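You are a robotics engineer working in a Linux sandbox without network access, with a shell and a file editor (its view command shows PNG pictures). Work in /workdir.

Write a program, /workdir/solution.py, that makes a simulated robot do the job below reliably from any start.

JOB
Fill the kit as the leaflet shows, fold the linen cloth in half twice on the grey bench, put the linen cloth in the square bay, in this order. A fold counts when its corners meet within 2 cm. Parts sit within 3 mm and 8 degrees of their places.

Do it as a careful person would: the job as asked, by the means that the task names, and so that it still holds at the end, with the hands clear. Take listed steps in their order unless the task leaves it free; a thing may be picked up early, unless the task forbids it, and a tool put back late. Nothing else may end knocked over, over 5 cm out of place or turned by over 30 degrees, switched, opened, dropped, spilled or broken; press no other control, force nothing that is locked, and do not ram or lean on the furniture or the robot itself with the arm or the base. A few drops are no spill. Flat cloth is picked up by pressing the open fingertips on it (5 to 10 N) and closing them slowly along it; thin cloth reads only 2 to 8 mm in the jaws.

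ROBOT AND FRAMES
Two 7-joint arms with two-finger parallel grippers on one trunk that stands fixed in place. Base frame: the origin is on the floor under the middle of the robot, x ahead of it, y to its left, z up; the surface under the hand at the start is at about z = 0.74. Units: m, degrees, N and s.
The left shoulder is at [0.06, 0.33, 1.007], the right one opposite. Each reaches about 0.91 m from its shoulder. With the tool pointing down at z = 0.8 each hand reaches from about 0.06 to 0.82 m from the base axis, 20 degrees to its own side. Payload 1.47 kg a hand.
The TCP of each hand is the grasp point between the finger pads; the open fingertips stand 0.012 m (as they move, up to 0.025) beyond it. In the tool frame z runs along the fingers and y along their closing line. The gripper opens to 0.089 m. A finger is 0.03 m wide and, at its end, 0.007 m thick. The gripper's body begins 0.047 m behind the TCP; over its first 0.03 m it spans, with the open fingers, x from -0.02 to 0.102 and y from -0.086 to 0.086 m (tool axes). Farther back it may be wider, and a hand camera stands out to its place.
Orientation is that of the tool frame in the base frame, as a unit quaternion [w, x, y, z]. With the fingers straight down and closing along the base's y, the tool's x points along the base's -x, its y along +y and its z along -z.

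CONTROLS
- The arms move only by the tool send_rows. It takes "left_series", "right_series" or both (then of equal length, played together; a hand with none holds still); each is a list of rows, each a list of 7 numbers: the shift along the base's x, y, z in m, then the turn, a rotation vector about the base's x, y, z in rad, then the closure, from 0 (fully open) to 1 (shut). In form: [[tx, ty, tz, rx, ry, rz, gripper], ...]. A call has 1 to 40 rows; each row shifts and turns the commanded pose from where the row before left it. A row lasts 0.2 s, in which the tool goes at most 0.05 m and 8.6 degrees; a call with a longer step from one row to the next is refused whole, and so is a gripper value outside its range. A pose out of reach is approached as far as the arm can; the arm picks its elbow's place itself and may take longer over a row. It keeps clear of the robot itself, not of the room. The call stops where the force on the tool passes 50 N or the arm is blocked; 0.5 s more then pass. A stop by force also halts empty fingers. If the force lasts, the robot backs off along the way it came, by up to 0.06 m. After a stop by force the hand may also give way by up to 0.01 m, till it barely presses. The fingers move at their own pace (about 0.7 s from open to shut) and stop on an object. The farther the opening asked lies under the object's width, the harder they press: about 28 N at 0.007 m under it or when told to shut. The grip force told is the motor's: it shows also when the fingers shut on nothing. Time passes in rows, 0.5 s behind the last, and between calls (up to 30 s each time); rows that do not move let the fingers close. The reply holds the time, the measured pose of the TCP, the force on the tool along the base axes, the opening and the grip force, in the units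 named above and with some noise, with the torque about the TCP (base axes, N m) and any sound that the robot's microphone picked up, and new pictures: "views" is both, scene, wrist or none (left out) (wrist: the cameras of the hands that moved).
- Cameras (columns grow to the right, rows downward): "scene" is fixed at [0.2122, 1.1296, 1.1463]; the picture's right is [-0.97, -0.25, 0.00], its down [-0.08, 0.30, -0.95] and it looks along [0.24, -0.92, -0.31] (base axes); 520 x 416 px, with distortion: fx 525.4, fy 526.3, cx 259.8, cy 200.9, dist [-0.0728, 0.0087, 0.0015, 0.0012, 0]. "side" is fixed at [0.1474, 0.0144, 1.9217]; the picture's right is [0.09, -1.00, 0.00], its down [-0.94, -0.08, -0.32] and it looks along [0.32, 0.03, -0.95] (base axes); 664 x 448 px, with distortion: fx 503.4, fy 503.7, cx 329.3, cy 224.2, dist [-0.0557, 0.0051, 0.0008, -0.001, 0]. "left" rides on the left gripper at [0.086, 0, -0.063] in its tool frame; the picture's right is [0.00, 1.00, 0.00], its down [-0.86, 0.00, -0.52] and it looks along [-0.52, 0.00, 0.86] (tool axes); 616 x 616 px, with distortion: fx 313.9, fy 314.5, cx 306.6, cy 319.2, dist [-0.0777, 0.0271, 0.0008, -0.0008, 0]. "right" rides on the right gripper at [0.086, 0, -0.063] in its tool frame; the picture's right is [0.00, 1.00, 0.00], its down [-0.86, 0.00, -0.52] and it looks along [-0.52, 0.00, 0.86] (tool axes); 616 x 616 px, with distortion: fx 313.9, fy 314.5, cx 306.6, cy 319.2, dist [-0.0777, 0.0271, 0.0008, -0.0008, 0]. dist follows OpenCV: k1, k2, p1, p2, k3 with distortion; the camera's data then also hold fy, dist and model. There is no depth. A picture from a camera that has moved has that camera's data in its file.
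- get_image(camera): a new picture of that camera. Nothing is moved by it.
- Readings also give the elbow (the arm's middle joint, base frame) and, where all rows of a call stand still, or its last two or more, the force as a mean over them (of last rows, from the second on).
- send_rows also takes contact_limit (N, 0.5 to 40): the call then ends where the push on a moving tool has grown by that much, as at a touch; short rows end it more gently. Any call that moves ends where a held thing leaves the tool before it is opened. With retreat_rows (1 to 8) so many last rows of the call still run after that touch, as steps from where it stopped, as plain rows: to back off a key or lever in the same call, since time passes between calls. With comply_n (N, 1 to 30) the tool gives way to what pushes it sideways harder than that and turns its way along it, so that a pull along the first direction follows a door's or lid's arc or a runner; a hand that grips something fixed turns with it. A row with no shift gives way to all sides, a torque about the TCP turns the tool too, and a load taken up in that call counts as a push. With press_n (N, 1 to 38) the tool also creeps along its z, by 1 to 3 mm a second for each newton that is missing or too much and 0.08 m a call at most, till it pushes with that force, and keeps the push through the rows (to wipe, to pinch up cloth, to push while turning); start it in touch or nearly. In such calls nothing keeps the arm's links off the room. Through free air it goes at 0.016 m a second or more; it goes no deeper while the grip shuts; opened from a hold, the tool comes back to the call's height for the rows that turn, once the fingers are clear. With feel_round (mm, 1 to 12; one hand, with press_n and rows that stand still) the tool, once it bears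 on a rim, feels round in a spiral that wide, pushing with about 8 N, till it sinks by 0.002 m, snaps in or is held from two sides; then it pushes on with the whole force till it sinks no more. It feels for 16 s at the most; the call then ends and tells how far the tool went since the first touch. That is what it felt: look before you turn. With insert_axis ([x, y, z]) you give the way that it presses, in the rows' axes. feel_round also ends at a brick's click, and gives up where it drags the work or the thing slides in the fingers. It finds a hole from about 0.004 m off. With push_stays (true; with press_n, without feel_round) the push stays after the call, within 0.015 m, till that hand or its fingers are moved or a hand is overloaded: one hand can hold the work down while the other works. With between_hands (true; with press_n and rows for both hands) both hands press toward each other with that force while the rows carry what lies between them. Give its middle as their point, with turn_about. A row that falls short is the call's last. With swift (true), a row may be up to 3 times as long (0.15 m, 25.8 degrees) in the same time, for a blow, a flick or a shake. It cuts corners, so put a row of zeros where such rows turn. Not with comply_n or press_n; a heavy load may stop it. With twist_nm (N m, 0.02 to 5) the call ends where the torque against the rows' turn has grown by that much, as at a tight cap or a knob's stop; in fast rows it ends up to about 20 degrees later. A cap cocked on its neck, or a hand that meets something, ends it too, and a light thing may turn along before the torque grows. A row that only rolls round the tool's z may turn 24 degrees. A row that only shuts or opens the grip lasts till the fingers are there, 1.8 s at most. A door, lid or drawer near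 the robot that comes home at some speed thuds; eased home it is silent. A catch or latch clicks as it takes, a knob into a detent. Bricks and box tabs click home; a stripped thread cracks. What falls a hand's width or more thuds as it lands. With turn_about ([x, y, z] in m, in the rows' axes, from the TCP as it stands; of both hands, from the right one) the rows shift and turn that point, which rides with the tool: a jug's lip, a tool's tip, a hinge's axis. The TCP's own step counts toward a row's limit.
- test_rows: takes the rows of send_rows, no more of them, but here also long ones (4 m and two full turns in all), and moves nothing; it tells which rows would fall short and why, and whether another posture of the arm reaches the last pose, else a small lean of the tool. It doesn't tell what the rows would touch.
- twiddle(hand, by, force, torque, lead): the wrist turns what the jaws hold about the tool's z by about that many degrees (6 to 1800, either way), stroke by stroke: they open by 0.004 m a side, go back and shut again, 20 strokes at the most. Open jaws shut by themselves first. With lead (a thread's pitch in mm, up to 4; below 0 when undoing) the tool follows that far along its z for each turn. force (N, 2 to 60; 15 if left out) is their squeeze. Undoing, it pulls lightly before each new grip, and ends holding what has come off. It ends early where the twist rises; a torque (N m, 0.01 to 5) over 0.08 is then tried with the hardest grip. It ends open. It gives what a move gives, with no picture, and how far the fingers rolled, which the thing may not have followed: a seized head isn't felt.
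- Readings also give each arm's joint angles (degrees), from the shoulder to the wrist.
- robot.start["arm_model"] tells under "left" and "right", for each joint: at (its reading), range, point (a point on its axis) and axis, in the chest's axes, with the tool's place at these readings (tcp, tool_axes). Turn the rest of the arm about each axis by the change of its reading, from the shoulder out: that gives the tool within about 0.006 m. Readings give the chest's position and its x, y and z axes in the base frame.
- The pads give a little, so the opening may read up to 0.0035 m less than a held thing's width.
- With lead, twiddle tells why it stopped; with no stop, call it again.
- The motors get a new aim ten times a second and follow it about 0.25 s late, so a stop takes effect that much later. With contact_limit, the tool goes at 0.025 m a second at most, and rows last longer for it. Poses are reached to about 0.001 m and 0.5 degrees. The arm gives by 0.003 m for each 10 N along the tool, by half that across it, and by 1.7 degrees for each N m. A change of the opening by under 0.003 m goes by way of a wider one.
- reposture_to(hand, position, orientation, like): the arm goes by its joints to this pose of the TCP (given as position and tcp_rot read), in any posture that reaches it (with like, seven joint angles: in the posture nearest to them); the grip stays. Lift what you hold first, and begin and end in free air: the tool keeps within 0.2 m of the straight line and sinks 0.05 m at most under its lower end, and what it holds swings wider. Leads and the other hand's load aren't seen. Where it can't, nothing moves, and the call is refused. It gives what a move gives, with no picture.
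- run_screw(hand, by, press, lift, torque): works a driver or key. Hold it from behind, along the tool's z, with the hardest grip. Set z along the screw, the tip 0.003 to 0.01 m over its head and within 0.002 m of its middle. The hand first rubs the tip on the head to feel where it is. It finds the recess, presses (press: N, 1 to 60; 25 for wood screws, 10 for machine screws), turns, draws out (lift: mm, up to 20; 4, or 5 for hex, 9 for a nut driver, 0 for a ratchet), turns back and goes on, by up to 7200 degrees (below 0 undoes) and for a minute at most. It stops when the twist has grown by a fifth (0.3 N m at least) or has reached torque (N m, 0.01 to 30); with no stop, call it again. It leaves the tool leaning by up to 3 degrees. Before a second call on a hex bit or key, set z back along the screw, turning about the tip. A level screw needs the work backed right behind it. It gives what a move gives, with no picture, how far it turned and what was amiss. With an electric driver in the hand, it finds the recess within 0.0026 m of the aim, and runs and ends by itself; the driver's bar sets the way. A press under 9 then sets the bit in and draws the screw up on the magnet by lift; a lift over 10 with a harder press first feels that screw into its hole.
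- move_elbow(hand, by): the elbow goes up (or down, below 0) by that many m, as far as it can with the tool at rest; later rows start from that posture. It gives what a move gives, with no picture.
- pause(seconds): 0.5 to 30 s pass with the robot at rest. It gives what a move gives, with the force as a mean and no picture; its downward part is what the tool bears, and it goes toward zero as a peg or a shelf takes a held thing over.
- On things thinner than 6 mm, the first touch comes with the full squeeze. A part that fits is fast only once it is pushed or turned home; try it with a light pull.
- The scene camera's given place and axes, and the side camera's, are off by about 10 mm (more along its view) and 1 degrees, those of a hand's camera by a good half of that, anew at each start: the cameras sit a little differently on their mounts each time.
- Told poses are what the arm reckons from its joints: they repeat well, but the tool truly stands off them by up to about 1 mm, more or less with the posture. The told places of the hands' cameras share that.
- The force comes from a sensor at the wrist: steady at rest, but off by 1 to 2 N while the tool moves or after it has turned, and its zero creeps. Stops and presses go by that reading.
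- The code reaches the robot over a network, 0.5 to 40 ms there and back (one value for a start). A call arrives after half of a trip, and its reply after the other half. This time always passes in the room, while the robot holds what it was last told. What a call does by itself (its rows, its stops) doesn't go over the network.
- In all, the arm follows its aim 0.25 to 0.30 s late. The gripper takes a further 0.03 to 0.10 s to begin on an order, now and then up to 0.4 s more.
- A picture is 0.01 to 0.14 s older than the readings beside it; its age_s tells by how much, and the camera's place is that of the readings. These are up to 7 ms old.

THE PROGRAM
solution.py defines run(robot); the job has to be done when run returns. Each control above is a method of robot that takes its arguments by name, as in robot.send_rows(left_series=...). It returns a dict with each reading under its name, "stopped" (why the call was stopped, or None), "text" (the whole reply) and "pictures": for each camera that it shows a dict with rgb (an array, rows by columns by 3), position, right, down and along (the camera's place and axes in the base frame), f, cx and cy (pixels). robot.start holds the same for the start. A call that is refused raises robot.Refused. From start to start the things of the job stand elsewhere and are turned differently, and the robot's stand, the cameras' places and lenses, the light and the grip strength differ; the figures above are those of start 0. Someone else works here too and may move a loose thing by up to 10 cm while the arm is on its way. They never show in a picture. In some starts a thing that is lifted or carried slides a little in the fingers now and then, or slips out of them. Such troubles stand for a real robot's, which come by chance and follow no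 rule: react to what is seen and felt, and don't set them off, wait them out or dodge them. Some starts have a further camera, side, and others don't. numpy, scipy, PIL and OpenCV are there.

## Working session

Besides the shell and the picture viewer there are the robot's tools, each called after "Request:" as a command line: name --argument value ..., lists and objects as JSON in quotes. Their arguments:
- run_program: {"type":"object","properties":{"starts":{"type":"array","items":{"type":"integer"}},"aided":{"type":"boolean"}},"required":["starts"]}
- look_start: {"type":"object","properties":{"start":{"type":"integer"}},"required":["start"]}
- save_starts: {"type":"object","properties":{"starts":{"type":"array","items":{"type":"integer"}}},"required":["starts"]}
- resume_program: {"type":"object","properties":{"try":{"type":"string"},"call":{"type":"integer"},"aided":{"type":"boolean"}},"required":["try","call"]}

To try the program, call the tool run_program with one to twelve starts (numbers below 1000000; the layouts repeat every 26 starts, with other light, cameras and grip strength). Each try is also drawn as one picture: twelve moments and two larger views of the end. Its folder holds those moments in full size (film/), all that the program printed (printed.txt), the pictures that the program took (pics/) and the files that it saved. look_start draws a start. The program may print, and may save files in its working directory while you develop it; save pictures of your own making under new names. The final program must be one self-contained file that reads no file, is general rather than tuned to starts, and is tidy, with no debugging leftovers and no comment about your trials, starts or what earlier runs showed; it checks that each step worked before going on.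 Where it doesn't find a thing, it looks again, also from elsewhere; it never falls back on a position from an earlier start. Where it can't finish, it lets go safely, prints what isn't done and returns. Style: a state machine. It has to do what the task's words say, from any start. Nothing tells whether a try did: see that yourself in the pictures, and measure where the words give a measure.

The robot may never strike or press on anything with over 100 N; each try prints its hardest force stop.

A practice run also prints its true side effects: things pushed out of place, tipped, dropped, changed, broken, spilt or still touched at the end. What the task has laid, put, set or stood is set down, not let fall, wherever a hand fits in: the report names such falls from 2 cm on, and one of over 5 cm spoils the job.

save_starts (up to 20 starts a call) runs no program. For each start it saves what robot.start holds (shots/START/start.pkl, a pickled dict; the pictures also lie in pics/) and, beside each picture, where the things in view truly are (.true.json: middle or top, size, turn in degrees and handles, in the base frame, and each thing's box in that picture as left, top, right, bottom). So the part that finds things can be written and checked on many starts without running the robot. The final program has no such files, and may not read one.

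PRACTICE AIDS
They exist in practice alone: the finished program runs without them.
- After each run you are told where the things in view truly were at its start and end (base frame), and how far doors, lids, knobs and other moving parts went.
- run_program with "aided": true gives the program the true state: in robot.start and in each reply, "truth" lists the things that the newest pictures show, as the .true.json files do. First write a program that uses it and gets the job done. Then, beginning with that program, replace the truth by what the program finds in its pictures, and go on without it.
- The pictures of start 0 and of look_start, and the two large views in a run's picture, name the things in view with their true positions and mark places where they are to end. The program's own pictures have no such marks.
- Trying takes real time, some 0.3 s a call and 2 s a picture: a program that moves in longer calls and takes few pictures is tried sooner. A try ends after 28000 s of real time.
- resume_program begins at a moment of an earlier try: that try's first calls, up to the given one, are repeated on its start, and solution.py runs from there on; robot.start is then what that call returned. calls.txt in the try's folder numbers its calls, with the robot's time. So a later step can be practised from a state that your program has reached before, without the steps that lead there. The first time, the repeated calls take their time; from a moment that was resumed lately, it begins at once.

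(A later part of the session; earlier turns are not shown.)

Request:
run_program --starts '[31,46,48,65,69,74,42,57,64,66,72,27]' --aided true

```text
start 31: the program ran to its end; ended at 354 s after 197 calls; force stops 0; side effects: none; picture: runs/117_start31/film.png
truly, at the start (base frame, m): green gel jar middle [0.34, 0.569, 0.766], turned -100.0 degrees; blue gel jar middle [0.301, 0.469, 0.761], turned -118.0 degrees; pink gel jar middle [0.331, 0.402, 0.766], turned 57.0 degrees; purple gel jar middle [0.556, 0.465, 0.766], turned -104.0 degrees; beige gel jar middle [0.448, 0.637, 0.754], turned 119.0 degrees; ring mould middle [0.378, 0.632, 0.751], turned -176.0 degrees; mixing beaker middle [0.408, 0.515, 0.772], turned 124.0 degrees; gloss bottle middle [0.415, 0.438, 0.791], turned 23.0 degrees; yellow tint bottle middle [0.629, 0.548, 0.787], turned 125.0 degrees; red tint bottle middle [0.5, 0.454, 0.787], turned 28.0 degrees; small resin bottle middle [0.587, 0.398, 0.799], turned 164.0 degrees; linen cloth middle [0.475, -0.222, 0.756], its own corners [[0.547, -0.303, 0.741], [0.5, -0.211, 0.74], [0.399, -0.146, 0.741], [0.361, -0.242, 0.741]], 27% lying open; grey bench top [0.685, 0.305, 0.74], turned -90.0 degrees; square bay top [0.462, 0.094, 0.757], turned -90.0 degrees; class kit middle [0.462, 0.177, 0.762], turned -90.0 degrees; kit board middle [0.58, 0.275, 0.75], turned -90.0 degrees
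truly, at the end (base frame, m): green gel jar middle [0.34, 0.569, 0.766], turned -100.0 degrees; blue gel jar middle [0.301, 0.469, 0.761], turned -118.0 degrees; pink gel jar middle [0.331, 0.402, 0.766], turned 57.0 degrees; purple gel jar middle [0.556, 0.465, 0.766], turned -104.0 degrees; beige gel jar middle [0.448, 0.637, 0.754], turned 119.0 degrees; ring mould middle [0.378, 0.632, 0.751], turned -176.0 degrees; mixing beaker middle [0.408, 0.515, 0.772], turned 124.0 degrees; gloss bottle middle [0.415, 0.438, 0.791], turned 23.0 degrees; yellow tint bottle middle [0.629, 0.548, 0.787], turned 125.0 degrees; red tint bottle middle [0.5, 0.454, 0.787], turned 28.0 degrees; small resin bottle middle [0.587, 0.398, 0.799], turned 164.0 degrees; linen cloth middle [0.46, 0.111, 0.762], its own corners [[0.397, 0.045, 0.758], [0.398, 0.045, 0.759], [0.401, 0.041, 0.76], [0.399, 0.058, 0.769]], 23% lying open; grey bench top [0.685, 0.305, 0.74], turned -90.0 degrees; square bay top [0.462, 0.095, 0.757], turned -90.0 degrees; class kit middle [0.462, 0.178, 0.762], turned -90.0 degrees; kit board middle [0.58, 0.275, 0.75], turned -90.0 degrees

start 46: the program ran to its end; ended at 432 s after 216 calls; force stops 0; side effects: none; picture: runs/117_start46/film.png
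truly, at the start (base frame, m): green gel jar middle [0.672, 0.328, 0.766], turned -170.0 degrees; blue gel jar middle [0.75, 0.467, 0.766], turned 136.0 degrees; pink gel jar middle [0.525, 0.335, 0.766], turned -100.0 degrees; purple gel jar middle [0.399, 0.236, 0.76], turned -97.0 degrees; beige gel jar middle [0.662, 0.504, 0.754], turned -92.0 degrees; ring mould middle [0.519, 0.455, 0.763], turned 24.0 degrees; mixing beaker middle [0.54, 0.516, 0.76], turned 86.0 degrees; gloss bottle middle [0.605, 0.498, 0.779], turned -94.0 degrees; yellow tint bottle middle [0.422, 0.393, 0.787], turned 66.0 degrees; red tint bottle middle [0.555, 0.393, 0.787], turned 137.0 degrees; small resin bottle middle [0.616, 0.298, 0.799], turned 125.0 degrees; linen cloth middle [0.539, -0.259, 0.757], its own corners [[0.555, -0.372, 0.741], [0.56, -0.27, 0.741], [0.524, -0.175, 0.741], [0.424, -0.219, 0.741]], 27% lying open; grey bench top [0.785, 0.205, 0.74], turned -90.0 degrees; square bay top [0.562, -0.006, 0.757], turned -90.0 degrees; class kit middle [0.562, 0.077, 0.762], turned -90.0 degrees; kit board middle [0.68, 0.175, 0.75], turned -90.0 degrees
truly, at the end (base frame, m): green gel jar middle [0.672, 0.328, 0.766], turned -170.0 degrees; blue gel jar middle [0.75, 0.467, 0.766], turned 136.0 degrees; pink gel jar middle [0.525, 0.335, 0.766], turned -100.0 degrees; purple gel jar middle [0.399, 0.236, 0.76], turned -97.0 degrees; beige gel jar middle [0.662, 0.504, 0.754], turned -92.0 degrees; ring mould middle [0.519, 0.455, 0.763], turned 24.0 degrees; mixing beaker middle [0.54, 0.516, 0.76], turned 86.0 degrees; gloss bottle middle [0.605, 0.498, 0.779], turned -94.0 degrees; yellow tint bottle middle [0.422, 0.393, 0.787], turned 66.0 degrees;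 red tint bottle middle [0.555, 0.393, 0.787], turned 137.0 degrees; small resin bottle middle [0.616, 0.298, 0.799], turned 125.0 degrees; linen cloth middle [0.572, -0.27, 0.743], its own corners [[0.439, -0.142, 0.741], [0.695, -0.155, 0.762], [0.713, -0.344, 0.743], [0.45, -0.381, 0.741]], 80% lying open; grey bench top [0.785, 0.205, 0.74], turned -90.0 degrees; square bay top [0.562, -0.006, 0.757], turned -90.0 degrees; class kit middle [0.562, 0.077, 0.762], turned -90.0 degrees

start 48: the program ran to its end; ended at 339 s after 153 calls; force stops 0; side effects: none; picture: runs/117_start48/film.png
truly, at the start (base frame, m): green gel jar middle [0.453, 0.238, 0.766], turned -126.0 degrees; blue gel jar middle [0.39, 0.237, 0.766], turned -49.0 degrees; pink gel jar middle [0.541, 0.388, 0.754], turned -39.0 degrees; purple gel jar middle [0.476, 0.293, 0.766], turned -90.0 degrees; beige gel jar middle [0.464, 0.349, 0.754], turned -52.0 degrees; ring mould middle [0.596, 0.295, 0.763], turned 129.0 degrees; mixing beaker middle [0.396, 0.378, 0.76], turned 101.0 degrees; gloss bottle middle [0.715, 0.283, 0.791], turned -176.0 degrees; yellow tint bottle middle [0.417, 0.153, 0.787], turned -138.0 degrees; red tint bottle middle [0.66, 0.291, 0.787], turned -157.0 degrees; small resin bottle middle [0.352, 0.327, 0.787], turned -110.0 degrees; linen cloth middle [0.533, -0.406, 0.756], its own corners [[0.617, -0.468, 0.741], [0.558, -0.398, 0.741], [0.45, -0.349, 0.741], [0.418, -0.462, 0.741]], 30% lying open; grey bench top [0.735, 0.055, 0.74], turned -90.0 degrees; square bay top [0.512, -0.156, 0.757], turned -90.0 degrees; class kit middle [0.512, -0.073, 0.762], turned -90.0 degrees; kit board middle [0.63, 0.025, 0.75], turned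 -90.0 degrees
truly, at the end (base frame, m): green gel jar middle [0.453, 0.238, 0.766], turned -126.0 degrees; blue gel jar middle [0.39, 0.237, 0.766], turned -49.0 degrees; pink gel jar middle [0.541, 0.388, 0.754], turned -39.0 degrees; purple gel jar middle [0.476, 0.293, 0.766], turned -90.0 degrees; beige gel jar middle [0.464, 0.349, 0.754], turned -52.0 degrees; ring mould middle [0.596, 0.295, 0.763], turned 129.0 degrees; mixing beaker middle [0.396, 0.378, 0.76], turned 101.0 degrees; gloss bottle middle [0.715, 0.283, 0.791], turned -176.0 degrees; yellow tint bottle middle [0.417, 0.153, 0.787], turned -138.0 degrees; red tint bottle middle [0.66, 0.291, 0.787], turned -157.0 degrees; small resin bottle middle [0.352, 0.327, 0.787], turned -110.0 degrees; linen cloth middle [0.547, -0.439, 0.741], its own corners [[0.466, -0.612, 0.75], [0.708, -0.524, 0.755], [0.635, -0.27, 0.741], [0.377, -0.356, 0.741]], 97% lying open; grey bench top [0.735, 0.055, 0.74], turned -90.0 degrees; square bay top [0.512, -0.156, 0.757], turned -90.0 degrees; folded green t-shirt middle [0.499, 0.707, 0.771], turned -89.0 degrees; folded green t-shirt middle [0.508, 0.712, 0.75], turned -91.0 degrees

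start 65: the program ran to its end; ended at 411 s after 232 calls; force stops 0; side effects: none; picture: runs/117_start65/film.png
truly, at the start (base frame, m): green gel jar middle [0.377, 0.491, 0.766], turned 99.0 degrees; blue gel jar middle [0.403, 0.395, 0.766], turned -74.0 degrees; pink gel jar middle [0.655, 0.421, 0.766], turned 144.0 degrees; purple gel jar middle [0.451, 0.529, 0.766], turned -169.0 degrees; beige gel jar middle [0.587, 0.594, 0.754], turned 71.0 degrees; ring mould middle [0.476, 0.405, 0.763], turned -90.0 degrees; mixing beaker middle [0.492, 0.609, 0.76], turned 0.0 degrees; gloss bottle middle [0.528, 0.446, 0.791], turned -163.0 degrees; yellow tint bottle middle [0.508, 0.55, 0.787], turned -113.0 degrees; red tint bottle middle [0.655, 0.531, 0.787], turned -177.0 degrees; small resin bottle middle [0.721, 0.568, 0.799], turned 125.0 degrees; linen cloth middle [0.491, -0.214, 0.755], its own corners [[0.57, -0.287, 0.741], [0.511, -0.222, 0.741], [0.418, -0.149, 0.741], [0.383, -0.253, 0.741]], 27% lying open; grey bench top [0.735, 0.305, 0.74], turned -90.0 degrees; square bay top [0.512, 0.094, 0.757], turned -90.0 degrees; class kit middle [0.512, 0.177, 0.762], turned -90.0 degrees
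truly, at the end (base frame, m): green gel jar middle [0.377, 0.491, 0.766], turned 99.0 degrees; blue gel jar middle [0.403, 0.395, 0.766], turned -74.0 degrees; pink gel jar middle [0.655, 0.421, 0.766], turned 144.0 degrees; purple gel jar middle [0.451, 0.529, 0.766], turned -169.0 degrees; beige gel jar middle [0.587, 0.594, 0.754], turned 71.0 degrees; ring mould middle [0.476, 0.405, 0.763], turned -90.0 degrees; mixing beaker middle [0.492, 0.609, 0.76], turned 0.0 degrees; gloss bottle middle [0.528, 0.446, 0.791], turned -163.0 degrees; yellow tint bottle middle [0.508, 0.55, 0.787], turned -113.0 degrees; red tint bottle middle [0.655, 0.531, 0.787], turned -177.0 degrees; small resin bottle middle [0.721, 0.568, 0.799], turned 125.0 degrees; linen cloth middle [0.512, 0.098, 0.761], its own corners [[0.459, 0.014, 0.77], [0.454, 0.039, 0.76], [0.45, 0.037, 0.764], [0.45, 0.039, 0.765]], 26% lying open; grey bench top [0.735, 0.305, 0.74], turned -90.0 degrees; square bay top [0.512, 0.095, 0.757], turned -90.0 degrees; class kit middle [0.512, 0.178, 0.762], turned -90.0 degrees; kit board middle [0.63, 0.275, 0.75], turned -90.0 degrees

start 69: the program ran to its end; ended at 372 s after 201 calls; force stops 0; side effects: none; picture: runs/117_start69/film.png
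truly, at the start (base frame, m): green gel jar middle [0.443, 0.581, 0.754], turned -90.0 degrees; blue gel jar middle [0.551, 0.427, 0.766], turned -108.0 degrees; pink gel jar middle [0.429, 0.441, 0.766], turned 88.0 degrees; purple gel jar middle [0.668, 0.34, 0.766], turned 169.0 degrees; beige gel jar middle [0.761, 0.518, 0.766], turned 49.0 degrees; ring mould middle [0.432, 0.502, 0.763], turned 59.0 degrees; mixing beaker middle [0.572, 0.555, 0.757], turned -178.0 degrees; gloss bottle middle [0.553, 0.352, 0.791], turned -72.0 degrees; yellow tint bottle middle [0.501, 0.554, 0.775], turned -23.0 degrees; red tint bottle middle [0.715, 0.399, 0.787], turned 1.0 degrees; small resin bottle middle [0.599, 0.348, 0.799], turned 15.0 degrees; linen cloth middle [0.546, -0.233, 0.757], its own corners [[0.595, -0.332, 0.741], [0.562, -0.252, 0.741], [0.511, -0.146, 0.741], [0.434, -0.201, 0.741]], 25% lying open; grey bench top [0.785, 0.255, 0.74], turned -90.0 degrees; square bay top [0.562, 0.044, 0.757], turned -90.0 degrees; class kit middle [0.562, 0.127, 0.762], turned -90.0 degrees; kit board middle [0.68, 0.225, 0.75], turned -90.0 degrees
truly, at the end (base frame, m): green gel jar middle [0.443, 0.581, 0.754], turned -90.0 degrees; blue gel jar middle [0.551, 0.427, 0.766], turned -108.0 degrees; pink gel jar middle [0.429, 0.441, 0.766], turned 88.0 degrees; purple gel jar middle [0.668, 0.34, 0.766], turned 169.0 degrees; beige gel jar middle [0.761, 0.518, 0.766], turned 49.0 degrees; ring mould middle [0.432, 0.502, 0.763], turned 58.0 degrees; mixing beaker middle [0.572, 0.555, 0.757], turned -178.0 degrees; gloss bottle middle [0.553, 0.352, 0.791], turned -72.0 degrees; yellow tint bottle middle [0.501, 0.554, 0.775], turned -23.0 degrees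; red tint bottle middle [0.715, 0.399, 0.787], turned 1.0 degrees; small resin bottle middle [0.599, 0.348, 0.799], turned 15.0 degrees; linen cloth middle [0.559, 0.047, 0.76], its own corners [[0.498, -0.025, 0.758], [0.501, -0.022, 0.759], [0.499, -0.024, 0.76], [0.495, -0.007, 0.769]], 26% lying open; grey bench top [0.785, 0.255, 0.74], turned -90.0 degrees; square bay top [0.562, 0.045, 0.757], turned -90.0 degrees; class kit middle [0.562, 0.128, 0.762], turned -90.0 degrees; kit board middle [0.68, 0.225, 0.75], turned -90.0 degrees

start 74: the program ran to its end; ended at 315 s after 130 calls; force stops 0; side effects: none; picture: runs/117_start74/film.png
truly, at the start (base frame, m): green gel jar middle [0.453, 0.238, 0.766], turned -127.0 degrees; blue gel jar middle [0.39, 0.237, 0.766], turned -49.0 degrees; pink gel jar middle [0.541, 0.388, 0.754], turned -39.0 degrees; purple gel jar middle [0.476, 0.293, 0.766], turned -90.0 degrees; beige gel jar middle [0.464, 0.349, 0.754], turned -52.0 degrees; ring mould middle [0.596, 0.295, 0.763], turned 129.0 degrees; mixing beaker middle [0.396, 0.378, 0.76], turned 101.0 degrees; gloss bottle middle [0.715, 0.283, 0.791], turned -176.0 degrees; yellow tint bottle middle [0.417, 0.153, 0.787], turned -138.0 degrees; red tint bottle middle [0.66, 0.291, 0.787], turned -157.0 degrees; small resin bottle middle [0.352, 0.326, 0.787], turned -110.0 degrees; linen cloth middle [0.533, -0.406, 0.756], its own corners [[0.617, -0.468, 0.741], [0.558, -0.398, 0.741], [0.45, -0.349, 0.741], [0.417, -0.462, 0.741]], 30% lying open; grey bench top [0.735, 0.055, 0.74], turned -90.0 degrees; square bay top [0.512, -0.156, 0.757], turned -90.0 degrees; class kit middle [0.512, -0.073, 0.762], turned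 -90.0 degrees; kit board middle [0.63, 0.025, 0.75], turned -90.0 degrees
truly, at the end (base frame, m): green gel jar middle [0.453, 0.238, 0.766], turned -127.0 degrees; blue gel jar middle [0.39, 0.237, 0.766], turned -49.0 degrees; pink gel jar middle [0.541, 0.388, 0.754], turned -39.0 degrees; purple gel jar middle [0.476, 0.293, 0.766], turned -90.0 degrees; beige gel jar middle [0.464, 0.349, 0.754], turned -52.0 degrees; ring mould middle [0.596, 0.295, 0.763], turned 129.0 degrees; mixing beaker middle [0.396, 0.378, 0.76], turned 101.0 degrees; gloss bottle middle [0.715, 0.283, 0.791], turned -176.0 degrees; yellow tint bottle middle [0.417, 0.153, 0.787], turned -138.0 degrees; red tint bottle middle [0.66, 0.291, 0.787], turned -157.0 degrees; small resin bottle middle [0.352, 0.326, 0.787], turned -110.0 degrees; linen cloth middle [0.525, -0.455, 0.742], its own corners [[0.442, -0.621, 0.749], [0.672, -0.55, 0.754], [0.612, -0.291, 0.75], [0.367, -0.368, 0.748]], 92% lying open; grey bench top [0.735, 0.055, 0.74], turned -90.0 degrees; square bay top [0.512, -0.156, 0.757], turned -90.0 degrees; folded green t-shirt middle [0.5, 0.707, 0.771], turned -89.0 degrees; folded green t-shirt middle [0.508, 0.712, 0.75], turned -91.0 degrees

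start 42: the program ran to its end; ended at 383 s after 195 calls; force stops 0; side effects: none; picture: runs/117_start42/film.png
truly, at the start (base frame, m): green gel jar middle [0.469, 0.197, 0.766], turned 109.0 degrees; blue gel jar middle [0.383, 0.194, 0.766], turned 14.0 degrees; pink gel jar middle [0.558, 0.346, 0.766], turned -44.0 degrees; purple gel jar middle [0.569, 0.44, 0.754], turned 25.0 degrees; beige gel jar middle [0.504, 0.41, 0.754], turned -114.0 degrees; ring mould middle [0.494, 0.332, 0.763], turned -169.0 degrees; mixing beaker middle [0.643, 0.242, 0.772], turned 82.0 degrees; gloss bottle middle [0.392, 0.272, 0.791], turned -9.0 degrees; yellow tint bottle middle [0.623, 0.289, 0.787], turned -13.0 degrees; red tint bottle middle [0.573, 0.269, 0.787], turned -105.0 degrees; small resin bottle middle [0.714, 0.332, 0.799], turned -164.0 degrees; linen cloth middle [0.582, -0.378, 0.753], its own corners [[0.59, -0.484, 0.741], [0.589, -0.393, 0.74], [0.534, -0.285, 0.741], [0.501, -0.31, 0.741]], 24% lying open; grey bench top [0.735, 0.105, 0.74], turned -90.0 degrees; square bay top [0.512, -0.106, 0.757], turned -90.0 degrees; class kit middle [0.512, -0.023, 0.762], turned -90.0 degrees; kit board middle [0.63, 0.075, 0.75], turned -90.0 degrees
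truly, at the end (base frame, m): green gel jar middle [0.469, 0.197, 0.766], turned 109.0 degrees; blue gel jar middle [0.383, 0.194, 0.766], turned 14.0 degrees; pink gel jar middle [0.558, 0.346, 0.766], turned -44.0 degrees; purple gel jar middle [0.569, 0.44, 0.754], turned 25.0 degrees; beige gel jar middle [0.504, 0.41, 0.754], turned -114.0 degrees; ring mould middle [0.494, 0.332, 0.763], turned -169.0 degrees; mixing beaker middle [0.643, 0.242, 0.772], turned 82.0 degrees; gloss bottle middle [0.392, 0.272, 0.791], turned -9.0 degrees; yellow tint bottle middle [0.623, 0.289, 0.787], turned -13.0 degrees; red tint bottle middle [0.573, 0.269, 0.787], turned -105.0 degrees; small resin bottle middle [0.714, 0.332, 0.799], turned -164.0 degrees; linen cloth middle [0.508, -0.376, 0.742], its own corners [[0.654, -0.491, 0.763], [0.621, -0.235, 0.754], [0.36, -0.252, 0.744], [0.391, -0.523, 0.748]], 94% lying open; grey bench top [0.735, 0.105, 0.74], turned -90.0 degrees; square bay top [0.512, -0.106, 0.757], turned -90.0 degrees; folded green t-shirt middle [0.5, 0.757, 0.771], turned -89.0 degrees; folded green t-shirt middle [0.508, 0.762, 0.75], turned -91.0 degrees

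start 57: the program ran to its end; ended at 453 s after 227 calls; force stops 0; side effects: none; picture: runs/117_start57/film.png
truly, at the start (base frame, m): green gel jar middle [0.34, 0.569, 0.766], turned -100.0 degrees; blue gel jar middle [0.301, 0.469, 0.761], turned -118.0 degrees; pink gel jar middle [0.331, 0.402, 0.766], turned 57.0 degrees; purple gel jar middle [0.556, 0.465, 0.766], turned -104.0 degrees; beige gel jar middle [0.448, 0.637, 0.754], turned 119.0 degrees; ring mould middle [0.378, 0.632, 0.751], turned -176.0 degrees; mixing beaker middle [0.408, 0.515, 0.772], turned 124.0 degrees; gloss bottle middle [0.415, 0.438, 0.791], turned 23.0 degrees; yellow tint bottle middle [0.629, 0.548, 0.787], turned 125.0 degrees; red tint bottle middle [0.5, 0.454, 0.787], turned 28.0 degrees; small resin bottle middle [0.587, 0.398, 0.799], turned 164.0 degrees; linen cloth middle [0.475, -0.222, 0.756], its own corners [[0.547, -0.303, 0.741], [0.5, -0.211, 0.74], [0.399, -0.146, 0.741], [0.361, -0.242, 0.741]], 27% lying open; grey bench top [0.685, 0.305, 0.74], turned -90.0 degrees; square bay top [0.462, 0.094, 0.757], turned -90.0 degrees; class kit middle [0.462, 0.177, 0.762], turned -90.0 degrees; kit board middle [0.58, 0.275, 0.75], turned -90.0 degrees
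truly, at the end (base frame, m): green gel jar middle [0.34, 0.569, 0.766], turned -100.0 degrees; blue gel jar middle [0.301, 0.469, 0.761], turned -118.0 degrees; pink gel jar middle [0.331, 0.402, 0.766], turned 57.0 degrees; purple gel jar middle [0.556, 0.465, 0.766], turned -104.0 degrees; beige gel jar middle [0.448, 0.637, 0.754], turned 119.0 degrees; ring mould middle [0.378, 0.632, 0.751], turned -176.0 degrees; mixing beaker middle [0.408, 0.515, 0.772], turned 124.0 degrees; gloss bottle middle [0.415, 0.438, 0.791], turned 23.0 degrees; yellow tint bottle middle [0.629, 0.548, 0.787], turned 125.0 degrees; red tint bottle middle [0.5, 0.454, 0.787], turned 28.0 degrees; small resin bottle middle [0.587, 0.398, 0.799], turned 164.0 degrees; linen cloth middle [0.462, 0.095, 0.761], its own corners [[0.396, 0.028, 0.761], [0.397, 0.03, 0.758], [0.388, 0.051, 0.773], [0.397, 0.028, 0.764]], 27% lying open; grey bench top [0.685, 0.305, 0.74], turned -90.0 degrees; square bay top [0.462, 0.095, 0.757], turned -90.0 degrees; class kit middle [0.462, 0.178, 0.762], turned -90.0 degrees; kit board middle [0.58, 0.275, 0.75], turned -90.0 degrees

start 64: the program ran to its end; ended at 380 s after 197 calls; force stops 0; side effects: none; picture: runs/117_start64/film.png
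truly, at the start (base frame, m): green gel jar middle [0.352, 0.586, 0.754], turned -76.0 degrees; blue gel jar middle [0.418, 0.545, 0.754], turned -21.0 degrees; pink gel jar middle [0.565, 0.361, 0.766], turned -106.0 degrees; purple gel jar middle [0.513, 0.475, 0.766], turned -46.0 degrees; beige gel jar middle [0.3, 0.512, 0.76], turned 10.0 degrees; ring mould middle [0.469, 0.345, 0.763], turned -86.0 degrees; mixing beaker middle [0.421, 0.436, 0.772], turned 59.0 degrees; gloss bottle middle [0.35, 0.359, 0.791], turned 64.0 degrees; yellow tint bottle middle [0.612, 0.478, 0.787], turned 55.0 degrees; red tint bottle middle [0.639, 0.57, 0.751], turned 175.0 degrees; small resin bottle middle [0.537, 0.574, 0.787], turned 170.0 degrees; linen cloth middle [0.513, -0.274, 0.754], its own corners [[0.564, -0.354, 0.741], [0.525, -0.271, 0.74], [0.44, -0.201, 0.743], [0.397, -0.287, 0.741]], 27% lying open; grey bench top [0.685, 0.255, 0.74], turned -90.0 degrees; square bay top [0.462, 0.044, 0.757], turned -90.0 degrees; class kit middle [0.462, 0.127, 0.762], turned -90.0 degrees; kit board middle [0.58, 0.225, 0.75], turned -90.0 degrees
truly, at the end (base frame, m): green gel jar middle [0.352, 0.586, 0.754], turned -76.0 degrees; blue gel jar middle [0.418, 0.545, 0.754], turned -21.0 degrees; pink gel jar middle [0.565, 0.361, 0.766], turned -106.0 degrees; purple gel jar middle [0.513, 0.475, 0.766], turned -46.0 degrees; beige gel jar middle [0.3, 0.512, 0.76], turned 10.0 degrees; ring mould middle [0.469, 0.345, 0.763], turned -86.0 degrees; mixing beaker middle [0.421, 0.436, 0.772], turned 59.0 degrees; gloss bottle middle [0.35, 0.359, 0.791], turned 64.0 degrees; yellow tint bottle middle [0.612, 0.478, 0.787], turned 55.0 degrees; red tint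 bottle middle [0.639, 0.57, 0.751], turned 175.0 degrees; small resin bottle middle [0.537, 0.574, 0.787], turned 170.0 degrees; linen cloth middle [0.459, 0.042, 0.761], its own corners [[0.398, -0.029, 0.759], [0.4, -0.026, 0.759], [0.397, -0.027, 0.76], [0.396, -0.011, 0.771]], 25% lying open; grey bench top [0.685, 0.255, 0.74], turned -90.0 degrees; square bay top [0.462, 0.045, 0.757], turned -90.0 degrees; class kit middle [0.462, 0.128, 0.762], turned -90.0 degrees; kit board middle [0.58, 0.225, 0.75], turned -90.0 degrees

start 66: the program ran to its end; ended at 374 s after 206 calls; force stops 0; side effects: none; picture: runs/117_start66/film.png
truly, at the start (base frame, m): green gel jar middle [0.531, 0.543, 0.754], turned -54.0 degrees; blue gel jar middle [0.389, 0.517, 0.754], turned 92.0 degrees; pink gel jar middle [0.334, 0.497, 0.754], turned 137.0 degrees; purple gel jar middle [0.462, 0.513, 0.754], turned 108.0 degrees; beige gel jar middle [0.363, 0.364, 0.766], turned 149.0 degrees; ring mould middle [0.426, 0.305, 0.763], turned -90.0 degrees; mixing beaker middle [0.582, 0.513, 0.757], turned -175.0 degrees; gloss bottle middle [0.614, 0.402, 0.791], turned 150.0 degrees; yellow tint bottle middle [0.574, 0.328, 0.787], turned 153.0 degrees; red tint bottle middle [0.41, 0.432, 0.787], turned 145.0 degrees; small resin bottle middle [0.333, 0.308, 0.799], turned 41.0 degrees; linen cloth middle [0.489, -0.232, 0.756], its own corners [[0.504, -0.355, 0.741], [0.498, -0.263, 0.741], [0.471, -0.141, 0.741], [0.373, -0.204, 0.741]], 28% lying open; grey bench top [0.685, 0.205, 0.74], turned -90.0 degrees; square bay top [0.462, -0.006, 0.757], turned -90.0 degrees; class kit middle [0.462, 0.077, 0.762], turned -90.0 degrees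; kit board middle [0.58, 0.175, 0.75], turned -90.0 degrees
truly, at the end (base frame, m): green gel jar middle [0.531, 0.543, 0.754], turned -54.0 degrees; blue gel jar middle [0.389, 0.517, 0.754], turned 92.0 degrees; pink gel jar middle [0.334, 0.497, 0.754], turned 137.0 degrees; purple gel jar middle [0.462, 0.513, 0.754], turned 108.0 degrees; beige gel jar middle [0.363, 0.364, 0.766], turned 149.0 degrees; ring mould middle [0.426, 0.305, 0.763], turned -90.0 degrees; mixing beaker middle [0.582, 0.513, 0.757], turned -175.0 degrees; gloss bottle middle [0.614, 0.402, 0.791], turned 150.0 degrees; yellow tint bottle middle [0.574, 0.328, 0.787], turned 153.0 degrees; red tint bottle middle [0.41, 0.432, 0.787], turned 144.0 degrees; small resin bottle middle [0.333, 0.308, 0.799], turned 41.0 degrees; linen cloth middle [0.46, -0.009, 0.762], its own corners [[0.394, -0.077, 0.758], [0.396, -0.074, 0.759], [0.402, -0.08, 0.76], [0.398, -0.064, 0.769]], 24% lying open; grey bench top [0.685, 0.205, 0.74], turned -90.0 degrees; square bay top [0.462, -0.005, 0.757], turned -90.0 degrees; class kit middle [0.462, 0.078, 0.762], turned -90.0 degrees; kit board middle [0.58, 0.175, 0.75], turned -90.0 degrees

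start 72: the program ran to its end; ended at 429 s after 212 calls; force stops 0; side effects: none; picture: runs/117_start72/film.png
truly, at the start (base frame, m): green gel jar middle [0.672, 0.328, 0.766], turned -170.0 degrees; blue gel jar middle [0.75, 0.467, 0.766], turned 137.0 degrees; pink gel jar middle [0.525, 0.335, 0.766], turned -100.0 degrees; purple gel jar middle [0.399, 0.236, 0.76], turned -97.0 degrees; beige gel jar middle [0.662, 0.504, 0.754], turned -92.0 degrees; ring mould middle [0.519, 0.455, 0.763], turned 24.0 degrees; mixing beaker middle [0.54, 0.516, 0.76], turned 86.0 degrees; gloss bottle middle [0.605, 0.498, 0.779], turned -93.0 degrees; yellow tint bottle middle [0.422, 0.393, 0.787], turned 67.0 degrees; red tint bottle middle [0.555, 0.393, 0.787], turned 137.0 degrees; small resin bottle middle [0.616, 0.298, 0.799], turned 125.0 degrees; linen cloth middle [0.539, -0.259, 0.757], its own corners [[0.555, -0.372, 0.741], [0.56, -0.269, 0.741], [0.524, -0.175, 0.741], [0.425, -0.219, 0.741]], 27% lying open; grey bench top [0.785, 0.205, 0.74], turned -90.0 degrees; square bay top [0.562, -0.006, 0.757], turned -90.0 degrees; class kit middle [0.562, 0.077, 0.762], turned -90.0 degrees
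truly, at the end (base frame, m): green gel jar middle [0.672, 0.328, 0.766], turned -170.0 degrees; blue gel jar middle [0.75, 0.467, 0.766], turned 137.0 degrees; pink gel jar middle [0.525, 0.335, 0.766], turned -100.0 degrees; purple gel jar middle [0.399, 0.236, 0.76], turned -97.0 degrees; beige gel jar middle [0.662, 0.504, 0.754], turned -92.0 degrees; ring mould middle [0.519, 0.455, 0.763], turned 24.0 degrees; mixing beaker middle [0.54, 0.516, 0.76], turned 86.0 degrees; gloss bottle middle [0.605, 0.498, 0.779], turned -93.0 degrees; yellow tint bottle middle [0.422, 0.393, 0.787], turned 67.0 degrees; red tint bottle middle [0.555, 0.393, 0.787], turned 137.0 degrees; small resin bottle middle [0.616, 0.298, 0.799], turned 125.0 degrees; linen cloth middle [0.724, -0.231, 0.751], its own corners [[0.563, -0.169, 0.746], [0.772, -0.272, 0.741], [0.723, -0.342, 0.741], [0.805, -0.253, 0.741]], 31% lying open; grey bench top [0.785, 0.205, 0.74], turned -90.0 degrees; square bay top [0.562, -0.006, 0.757], turned -90.0 degrees; class kit middle [0.562, 0.077, 0.762], turned -90.0 degrees; class kit leaflet middle [0.844, 0.175, 0.885], turned -90.0 degrees

start 27: the program ran to its end; ended at 417 s after 223 calls; force stops 0; side effects: none; picture: runs/117_start27/film.png
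truly, at the start (base frame, m): green gel jar middle [0.372, 0.578, 0.754], turned -56.0 degrees; blue gel jar middle [0.473, 0.486, 0.766], turned 29.0 degrees; pink gel jar middle [0.558, 0.46, 0.766], turned 113.0 degrees; purple gel jar middle [0.487, 0.593, 0.754], turned -105.0 degrees; beige gel jar middle [0.428, 0.582, 0.754], turned 170.0 degrees; ring mould middle [0.603, 0.355, 0.763], turned -153.0 degrees; mixing beaker middle [0.516, 0.394, 0.772], turned -8.0 degrees; gloss bottle middle [0.424, 0.376, 0.791], turned 116.0 degrees; yellow tint bottle middle [0.297, 0.356, 0.775], turned 19.0 degrees; red tint bottle middle [0.612, 0.558, 0.751], turned -180.0 degrees; small resin bottle middle [0.668, 0.463, 0.799], turned 97.0 degrees; linen cloth middle [0.47, -0.246, 0.757], its own corners [[0.534, -0.334, 0.741], [0.493, -0.249, 0.741], [0.43, -0.173, 0.741], [0.359, -0.285, 0.741]], 26% lying open; grey bench top [0.685, 0.255, 0.74], turned -90.0 degrees; square bay top [0.462, 0.044, 0.757], turned -90.0 degrees; class kit middle [0.462, 0.127, 0.762], turned -90.0 degrees; kit board middle [0.58, 0.225, 0.75], turned -90.0 degrees
truly, at the end (base frame, m): green gel jar middle [0.372, 0.578, 0.754], turned -56.0 degrees; blue gel jar middle [0.473, 0.486, 0.766], turned 29.0 degrees; pink gel jar middle [0.558, 0.46, 0.766], turned 113.0 degrees; purple gel jar middle [0.487, 0.593, 0.754], turned -105.0 degrees; beige gel jar middle [0.428, 0.582, 0.754], turned 170.0 degrees; ring mould middle [0.603, 0.355, 0.763], turned -153.0 degrees; mixing beaker middle [0.516, 0.394, 0.772], turned -8.0 degrees; gloss bottle middle [0.424, 0.376, 0.791], turned 116.0 degrees; yellow tint bottle middle [0.297, 0.356, 0.775], turned 19.0 degrees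; red tint bottle middle [0.612, 0.558, 0.751], turned -180.0 degrees; small resin bottle middle [0.668, 0.463, 0.799], turned 97.0 degrees; linen cloth middle [0.462, 0.048, 0.761], its own corners [[0.401, -0.024, 0.758], [0.404, -0.019, 0.759], [0.402, -0.023, 0.759], [0.397, -0.004, 0.758]], 26% lying open; grey bench top [0.685, 0.255, 0.74], turned -90.0 degrees; square bay top [0.462, 0.045, 0.757], turned -90.0 degrees; class kit middle [0.462, 0.128, 0.762], turned -90.0 degrees; kit board middle [0.58, 0.225, 0.75], turned -90.0 degrees
```

```bash
cd /workdir && W=150 ./st 117 | grep -v -e '^[0-9]* [a-z_]*$' -e '^   c[0-9]'
```

```text
== 117_start27
  a0.24 215x137 f0.60
   try c3:20 c0:22 
   span 216 jaw 1.6 1.6
  a0.98 271x282 f0.93 gap 23 at 179,-233 1230 skew -18 true -11 z 0,0,29,7
  a1.00 280x277 f0.94 gap 12 at 127,-495 1230 skew -14 true -6 z 0,0,28,0
  a0.98 276x278 f0.93 gap 11 at -151,-452 1230 skew 10 true 15 z 0,0,19,0
  a0.43 145x238 f0.91 STRIP 01 al 0 bk 4 23 al -4 bk 6 z 0,1,44,44
   bite 2.0 at -43,-170 dir -89 len 249
  a0.26 139x142 f0.97 PACKET S10 b -2,-1,3,0 s 2,-1,2,-2 z 0,1,1,9
  a0.26 139x142 f0.98 PACKET S5 b -2,-1,2,1 s 0,-3,1,2 z 0,1,1,2
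   grip 9.2 F6 S6 b -1,-1,4,-3 s 1,-2,1,0 z 0,0,1,2 y -340 top 30
   in 8.8 F-0 S18 b 6,1,4,-12 s 1,-3,0,0 z 0,1,1,3 y -68 top 36
   free 63.2 F0 S17 b 6,1,4,-11 s 1,-2,1,1 z 0,1,1,3 y -69 top 23
   ironed 54.8 F0 S20 b 6,1,5,-14 s 0,-3,-1,4 z 0,1,1,0 y -61 top 20
  bay True 150,144 -73,-70 77,74 FINAL S20 b 6,1,5,-14 s 0,-3,-1,4 z 1,2,2,1 at -62,-61
END 417 elbow-wall 160
== 117_start31
  a0.26 206x151 f0.61
   try c3:20 c0:25 
   span 206 jaw 2.0 2.3
  a0.94 270x273 f0.93 gap 17 at 153,-464 1230 skew -21 true -23 z 0,0,0,13
  a0.97 270x274 f0.95 gap 18 at 150,-208 1230 skew 5 true 2 z 2,0,0,14
  a0.43 145x236 f0.92 STRIP 01 al 1 bk 1 23 al -1 bk 1 z 0,2,35,31
   bite 2.0 at -26,-170 dir -88 len 247
  a0.26 141x140 f0.96 PACKET S15 b -3,-1,3,0 s 2,1,0,-3 z 0,1,1,13
  a0.26 140x141 f0.96 PACKET S12 b -3,-1,4,1 s 1,1,-1,-2 z 0,1,1,11
   grip 4.0 F7 S14 b -2,0,5,-4 s 2,2,-1,-3 z 0,1,1,11 y -341 top 27
   in 4.0 F0 S19 b 2,2,6,-10 s 1,1,-1,-2 z 0,1,2,12 y -67 top 29
   free 63.4 F0 S19 b 1,2,6,-10 s 2,2,-1,-1 z 0,1,2,12 y -72 top 25
   ironed 54.8 F-0 S19 b 2,2,6,-11 s 2,1,-2,0 z 0,1,2,11 y -46 top 21
  bay True 151,135 -75,-56 76,79 FINAL S19 b 2,2,6,-11 s 2,1,-2,0 z 1,2,3,12 at -64,-46
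END 354 elbow-wall 133
== 117_start42
  a0.23 121x202 f0.67
   try c3:21 c0:24 
   jaw 2.0 0.0 z0.77
OPEN_CLOTH: the cloth is not in the fingers
  a0.23 115x202 f0.70
  a0.25 116x223 f0.71
   jaw 0.0 z0.77
DRAPE_CLOTH: the cloth is not in the fingers
  a0.26 117x223 f0.73
   try c2:67 c0:21 
   span 228 jaw 2.3 2.0
  a0.60 248x257 f0.69
   try c1:23 c0:22 
   span 213 jaw 2.0 2.6
  a0.91 265x274 f0.92 gap 24 at 140,-452
  a0.92 274x273 f0.90 gap 12 at 148,-457 3210 skew -5 true -6 z 7,13,3,7
  a0.97 276x273 f0.94 gap 12 at 120,-209 3210 skew -4 true -5 z 22,13,3,7
END 383 elbow-wall 308
== 117_start46
SIGHT_RIGHT: the kit does not show
  a0.25 118x210 f0.75
   try c3:24 c0:24 
   jaw 2.1 0.0 z0.77
OPEN_CLOTH: the cloth is not in the fingers
  a0.25 119x211 f0.72
  a0.28 240x114 f0.73
  a0.45 372x156 f0.57
DRAPE_CLOTH: the cloth has moved
  a0.45 372x156 f0.56
  a0.34 247x151 f0.67
  a0.65 289x241 f0.68
   try c2:46 c3:26 none
  a0.54 249x250 f0.63
   try c1:21 c2:43 
   span 207 jaw 2.4 9.3
  a0.83 278x237 f0.92
END 432 elbow-wall 231
== 117_start48
  a0.28 209x152 f0.64
   try c3:22 c0:23 none
  a0.30 237x148 f0.63
   try c3:23 c0:24 
   span 235 jaw 2.4 2.4
  a0.83 266x281 f0.81
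   try c2:25 c1:24 
   span 235 jaw 2.0 1.6
  a0.90 257x279 f0.91 gap 30 at 127,-200
  a0.99 276x274 f0.95 gap 11 at 207,-447 0321 skew 13 true 11 z 9,14,0,0
  a1.00 273x276 f0.97 gap 13 at 212,-450 0321 skew 12 true 0 z 9,14,0,0
END 339 elbow-wall 325
== 117_start57
  a0.26 208x151 f0.61
   try c3:20 c0:26 
   span 220 jaw 1.7 2.5
  a0.79 261x276 f0.80
   try c2:24 c1:24 
   span 235 jaw 2.0 2.0
  a0.99 269x276 f0.97 gap 12 at 135,-224 0321 skew 11 true 8 z 4,11,12,0
  a0.97 264x278 f0.97 gap 20 at 146,-497 0321 skew 1 true -3 z 4,11,12,0
  a0.44 142x243 f0.92 STRIP 01 al -3 bk -1 23 al 3 bk -1 z 11,0,44,43
   bite 2.0 at -36,-170 dir -88 len 252
  a0.27 141x141 f0.98 PACKET S14 b -1,-4,3,2 s 1,0,-1,0 z 3,0,12,10
  a0.27 141x141 f0.98 PACKET S12 b -1,-5,3,2 s 0,0,-1,1 z 2,0,9,7
   grip 9.2 F7 S11 b -1,-4,1,4 s 0,0,0,0 z 2,0,10,7 y -343 top 32
   in 8.4 F-0 S24 b 5,2,-14,6 s 0,-2,6,-2 z 2,0,14,6 y -65 top 36
   free 63.3 F-0 S24 b 5,3,-14,6 s -1,-2,5,-2 z 3,0,15,6 y -68 top 21
   ironed 54.9 F-0 S27 b 6,4,-17,6 s -2,-3,7,-3 z 3,0,15,6 y -60 top 21
  bay True 164,126 -93,-73 71,53 FINAL S27 b 6,4,-17,6 s -2,-3,7,-3 z 4,1,16,7 at -67,-60
END 453 elbow-wall 109
== 117_start64
  a0.26 181x151 f0.68
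   try c3:20 c0:23 
   span 235 jaw 1.9 1.6
  a1.00 272x278 f0.96 gap 12 at 135,-221 1230 skew -13 true -17 z 1,0,2,20
  a0.96 269x274 f0.95 gap 22 at 150,-209 1230 skew 3 true 0 z 1,0,2,17
  a0.45 148x436 f0.51 STRIP 01 al 0 bk 2 23 al -1 bk 2 z 4,5,38,34
   bite 1.9 at -46,-170 dir -90 len 248
  a0.26 142x138 f0.97 PACKET S18 b 1,1,3,-4 s 1,-1,3,-2 z 1,1,2,18
  a0.26 141x139 f0.98 PACKET S13 b 1,0,2,-2 s -1,-3,2,1 z 0,1,2,12
   grip 3.8 F6 S14 b 2,1,3,-6 s 0,-2,2,1 z 0,1,1,11 y -340 top 28
   in 3.8 F0 S21 b 6,2,3,-12 s 0,-2,2,0 z 1,2,3,12 y -66 top 30
   free 63.4 F0 S20 b 5,2,3,-11 s 0,-2,1,0 z 0,1,2,12 y -70 top 24
   ironed 54.7 F-0 S22 b 6,3,4,-12 s 0,-2,1,2 z 1,1,2,13 y -68 top 16
  bay True 160,141 -87,-74 73,67 FINAL S22 b 6,3,4,-12 s 0,-2,1,2 z 2,2,3,14 at -64,-68
END 380 elbow-wall 154
== 117_start65
  a0.26 212x144 f0.63
   try c3:20 c0:18 
   span 226 jaw 1.7 2.0
  a0.99 275x276 f0.95 gap 18 at 149,-491 1230 skew -11 true -4 z 0,0,0,23
  a1.01 276x281 f0.95 gap 18 at 167,-218 1230 skew -17 true -18 z 0,0,0,23
  a0.96 282x271 f0.92 gap 22 at 176,-221 1230 skew 12 true 11 z 0,0,0,21
  a0.43 142x241 f0.92 STRIP 01 al 0 bk 5 23 al -3 bk 1 z 6,5,39,39
   bite 2.0 at -33,-170 dir -86 len 248
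  a0.26 142x140 f0.96 PACKET S20 b -3,-1,4,0 s 3,-1,2,-5 z 2,2,6,20
  a0.26 141x142 f0.96 PACKET S8 b -3,-3,3,2 s 2,-3,0,1 z 2,2,6,7
   grip 12.5 F6 S7 b -3,-3,3,2 s 3,-2,0,0 z 2,2,5,6 y -342 top 28
   in 11.9 F-0 S27 b 17,-8,-5,-5 s -4,-1,3,3 z 13,2,6,7 y -68 top 31
   free 63.4 F-1 S27 b 17,-7,-5,-4 s -6,-1,4,3 z 13,2,6,7 y -69 top 24
   ironed 54.8 F-0 S27 b 18,-7,-5,-7 s -6,-1,3,3 z 12,2,6,7 y -62 top 19
  bay False 152,164 -75,-94 77,70 FINAL S27 b 18,-7,-5,-7 s -6,-1,3,3 z 13,3,7,8 at -57,-62
END 411 elbow-wall 136
== 117_start66
  a0.27 130x225 f0.67
   try c3:22 c0:23 
   span 217 jaw 2.0 1.7
  a1.00 278x276 f0.95 gap 12 at 141,-225 1230 skew -13 true -14 z 5,0,0,14
  a0.98 272x272 f0.96 gap 19 at 156,-214 1230 skew 5 true 5 z 5,0,0,15
  a0.43 142x236 f0.93 STRIP 01 al -1 bk 4 23 al 0 bk 0 z 0,1,33,27
   bite 2.0 at -28,-170 dir -87 len 247
  a0.27 142x143 f0.95 PACKET S17 b -3,-3,5,1 s 6,2,-3,-5 z 0,1,3,13
  a0.27 143x141 f0.96 PACKET S15 b -4,-3,5,2 s 5,2,-3,-4 z 0,1,1,10
   grip 7.3 F8 S15 b -3,-2,5,0 s 6,2,-3,-5 z 0,0,2,10 y -342 top 29
   in 4.0 F0 S19 b 4,0,6,-10 s 3,1,-4,-1 z 0,1,2,11 y -69 top 34
   free 63.7 F0 S17 b 4,0,6,-9 s 4,1,-3,-1 z 0,1,2,10 y -73 top 21
   ironed 55.1 F0 S19 b 3,0,6,-10 s 4,2,-4,0 z 0,1,2,11 y -68 top 20
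  bay True 152,144 -78,-80 74,64 FINAL S19 b 3,0,6,-10 s 4,2,-4,0 z 1,2,3,12 at -64,-68
END 374 elbow-wall 222
== 117_start69
SIGHT_RIGHT: the kit does not show
  a0.22 216x111 f0.68
   try c3:21 c0:25 
   span 216 jaw 1.9 1.9
  a0.96 270x275 f0.94 gap 15 at 134,-224 1230 skew -13 true -15 z 4,0,0,16
  a0.96 269x274 f0.95 gap 20 at 145,-213 1230 skew 4 true 2 z 3,0,0,16
  a0.44 142x243 f0.92 STRIP 01 al -1 bk 5 23 al -2 bk 0 z 0,1,40,39
   bite 1.9 at -28,-170 dir -87 len 251
  a0.26 140x140 f0.97 PACKET S13 b 1,0,1,-1 s 1,-4,3,0 z 1,1,3,13
  a0.26 141x141 f0.96 PACKET S11 b 1,0,0,0 s 0,-4,2,3 z 0,1,2,9
   grip 4.6 F6 S11 b 2,1,2,-4 s 0,-4,2,2 z 0,1,1,9 y -349 top 29
   in 4.6 F0 S17 b 4,2,3,-10 s 1,-2,1,1 z 0,1,2,10 y -68 top 32
   free 62.7 F0 S17 b 5,2,3,-9 s 1,-3,1,2 z 0,1,2,10 y -71 top 27
   ironed 54.7 F0 S21 b 5,2,4,-13 s 0,-3,-1,3 z 0,1,2,11 y -64 top 20
  bay True 174,97 -96,-79 78,18 FINAL S21 b 5,2,4,-13 s 0,-3,-1,3 z 1,2,3,12 at -64,-64
END 372 elbow-wall 179
== 117_start72
  a0.25 119x211 f0.73
   try c3:21 c0:26 
   jaw 1.9 1.1 z0.77
OPEN_CLOTH: the cloth is not in the fingers
  a0.25 119x209 f0.73
  a0.21 121x215 f0.59
  a0.42 354x138 f0.63
   try c3:65 c0:34 
   span 235 jaw 1.9 2.4
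  a0.35 128x330 f0.60
   try c3:41 c0:32 
   span 235 jaw 2.4 1.9
  a0.32 114x345 f0.59
  a0.30 144x262 f0.58
END 429 elbow-wall 211
== 117_start74
  a0.27 209x152 f0.63
   try c3:22 c0:26 none
  a0.30 238x147 f0.62
   try c3:21 c0:26 
   span 235 jaw 2.4 2.4
  a0.82 262x276 f0.82
   try c2:23 c1:25 
   span 235 jaw 1.5 2.1
  a0.99 273x278 f0.95 gap 12 at 177,-465 0321 skew 2 true 0 z 9,13,7,7
  ! 295.1 ['stopped in row 16 (left hand): the held thing left the tool; the commanded pose is now the measured one']
FOLD_ONCE: stopped in row 16 (left hand): the held thing left the tool; the commanded pose is now the measured one
  a0.96 264x280 f0.94 gap 26 at 186,-466 0321 skew 4 true 3 z 8,13,9,7
END 315 elbow-wall 293
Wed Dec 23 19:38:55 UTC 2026
```

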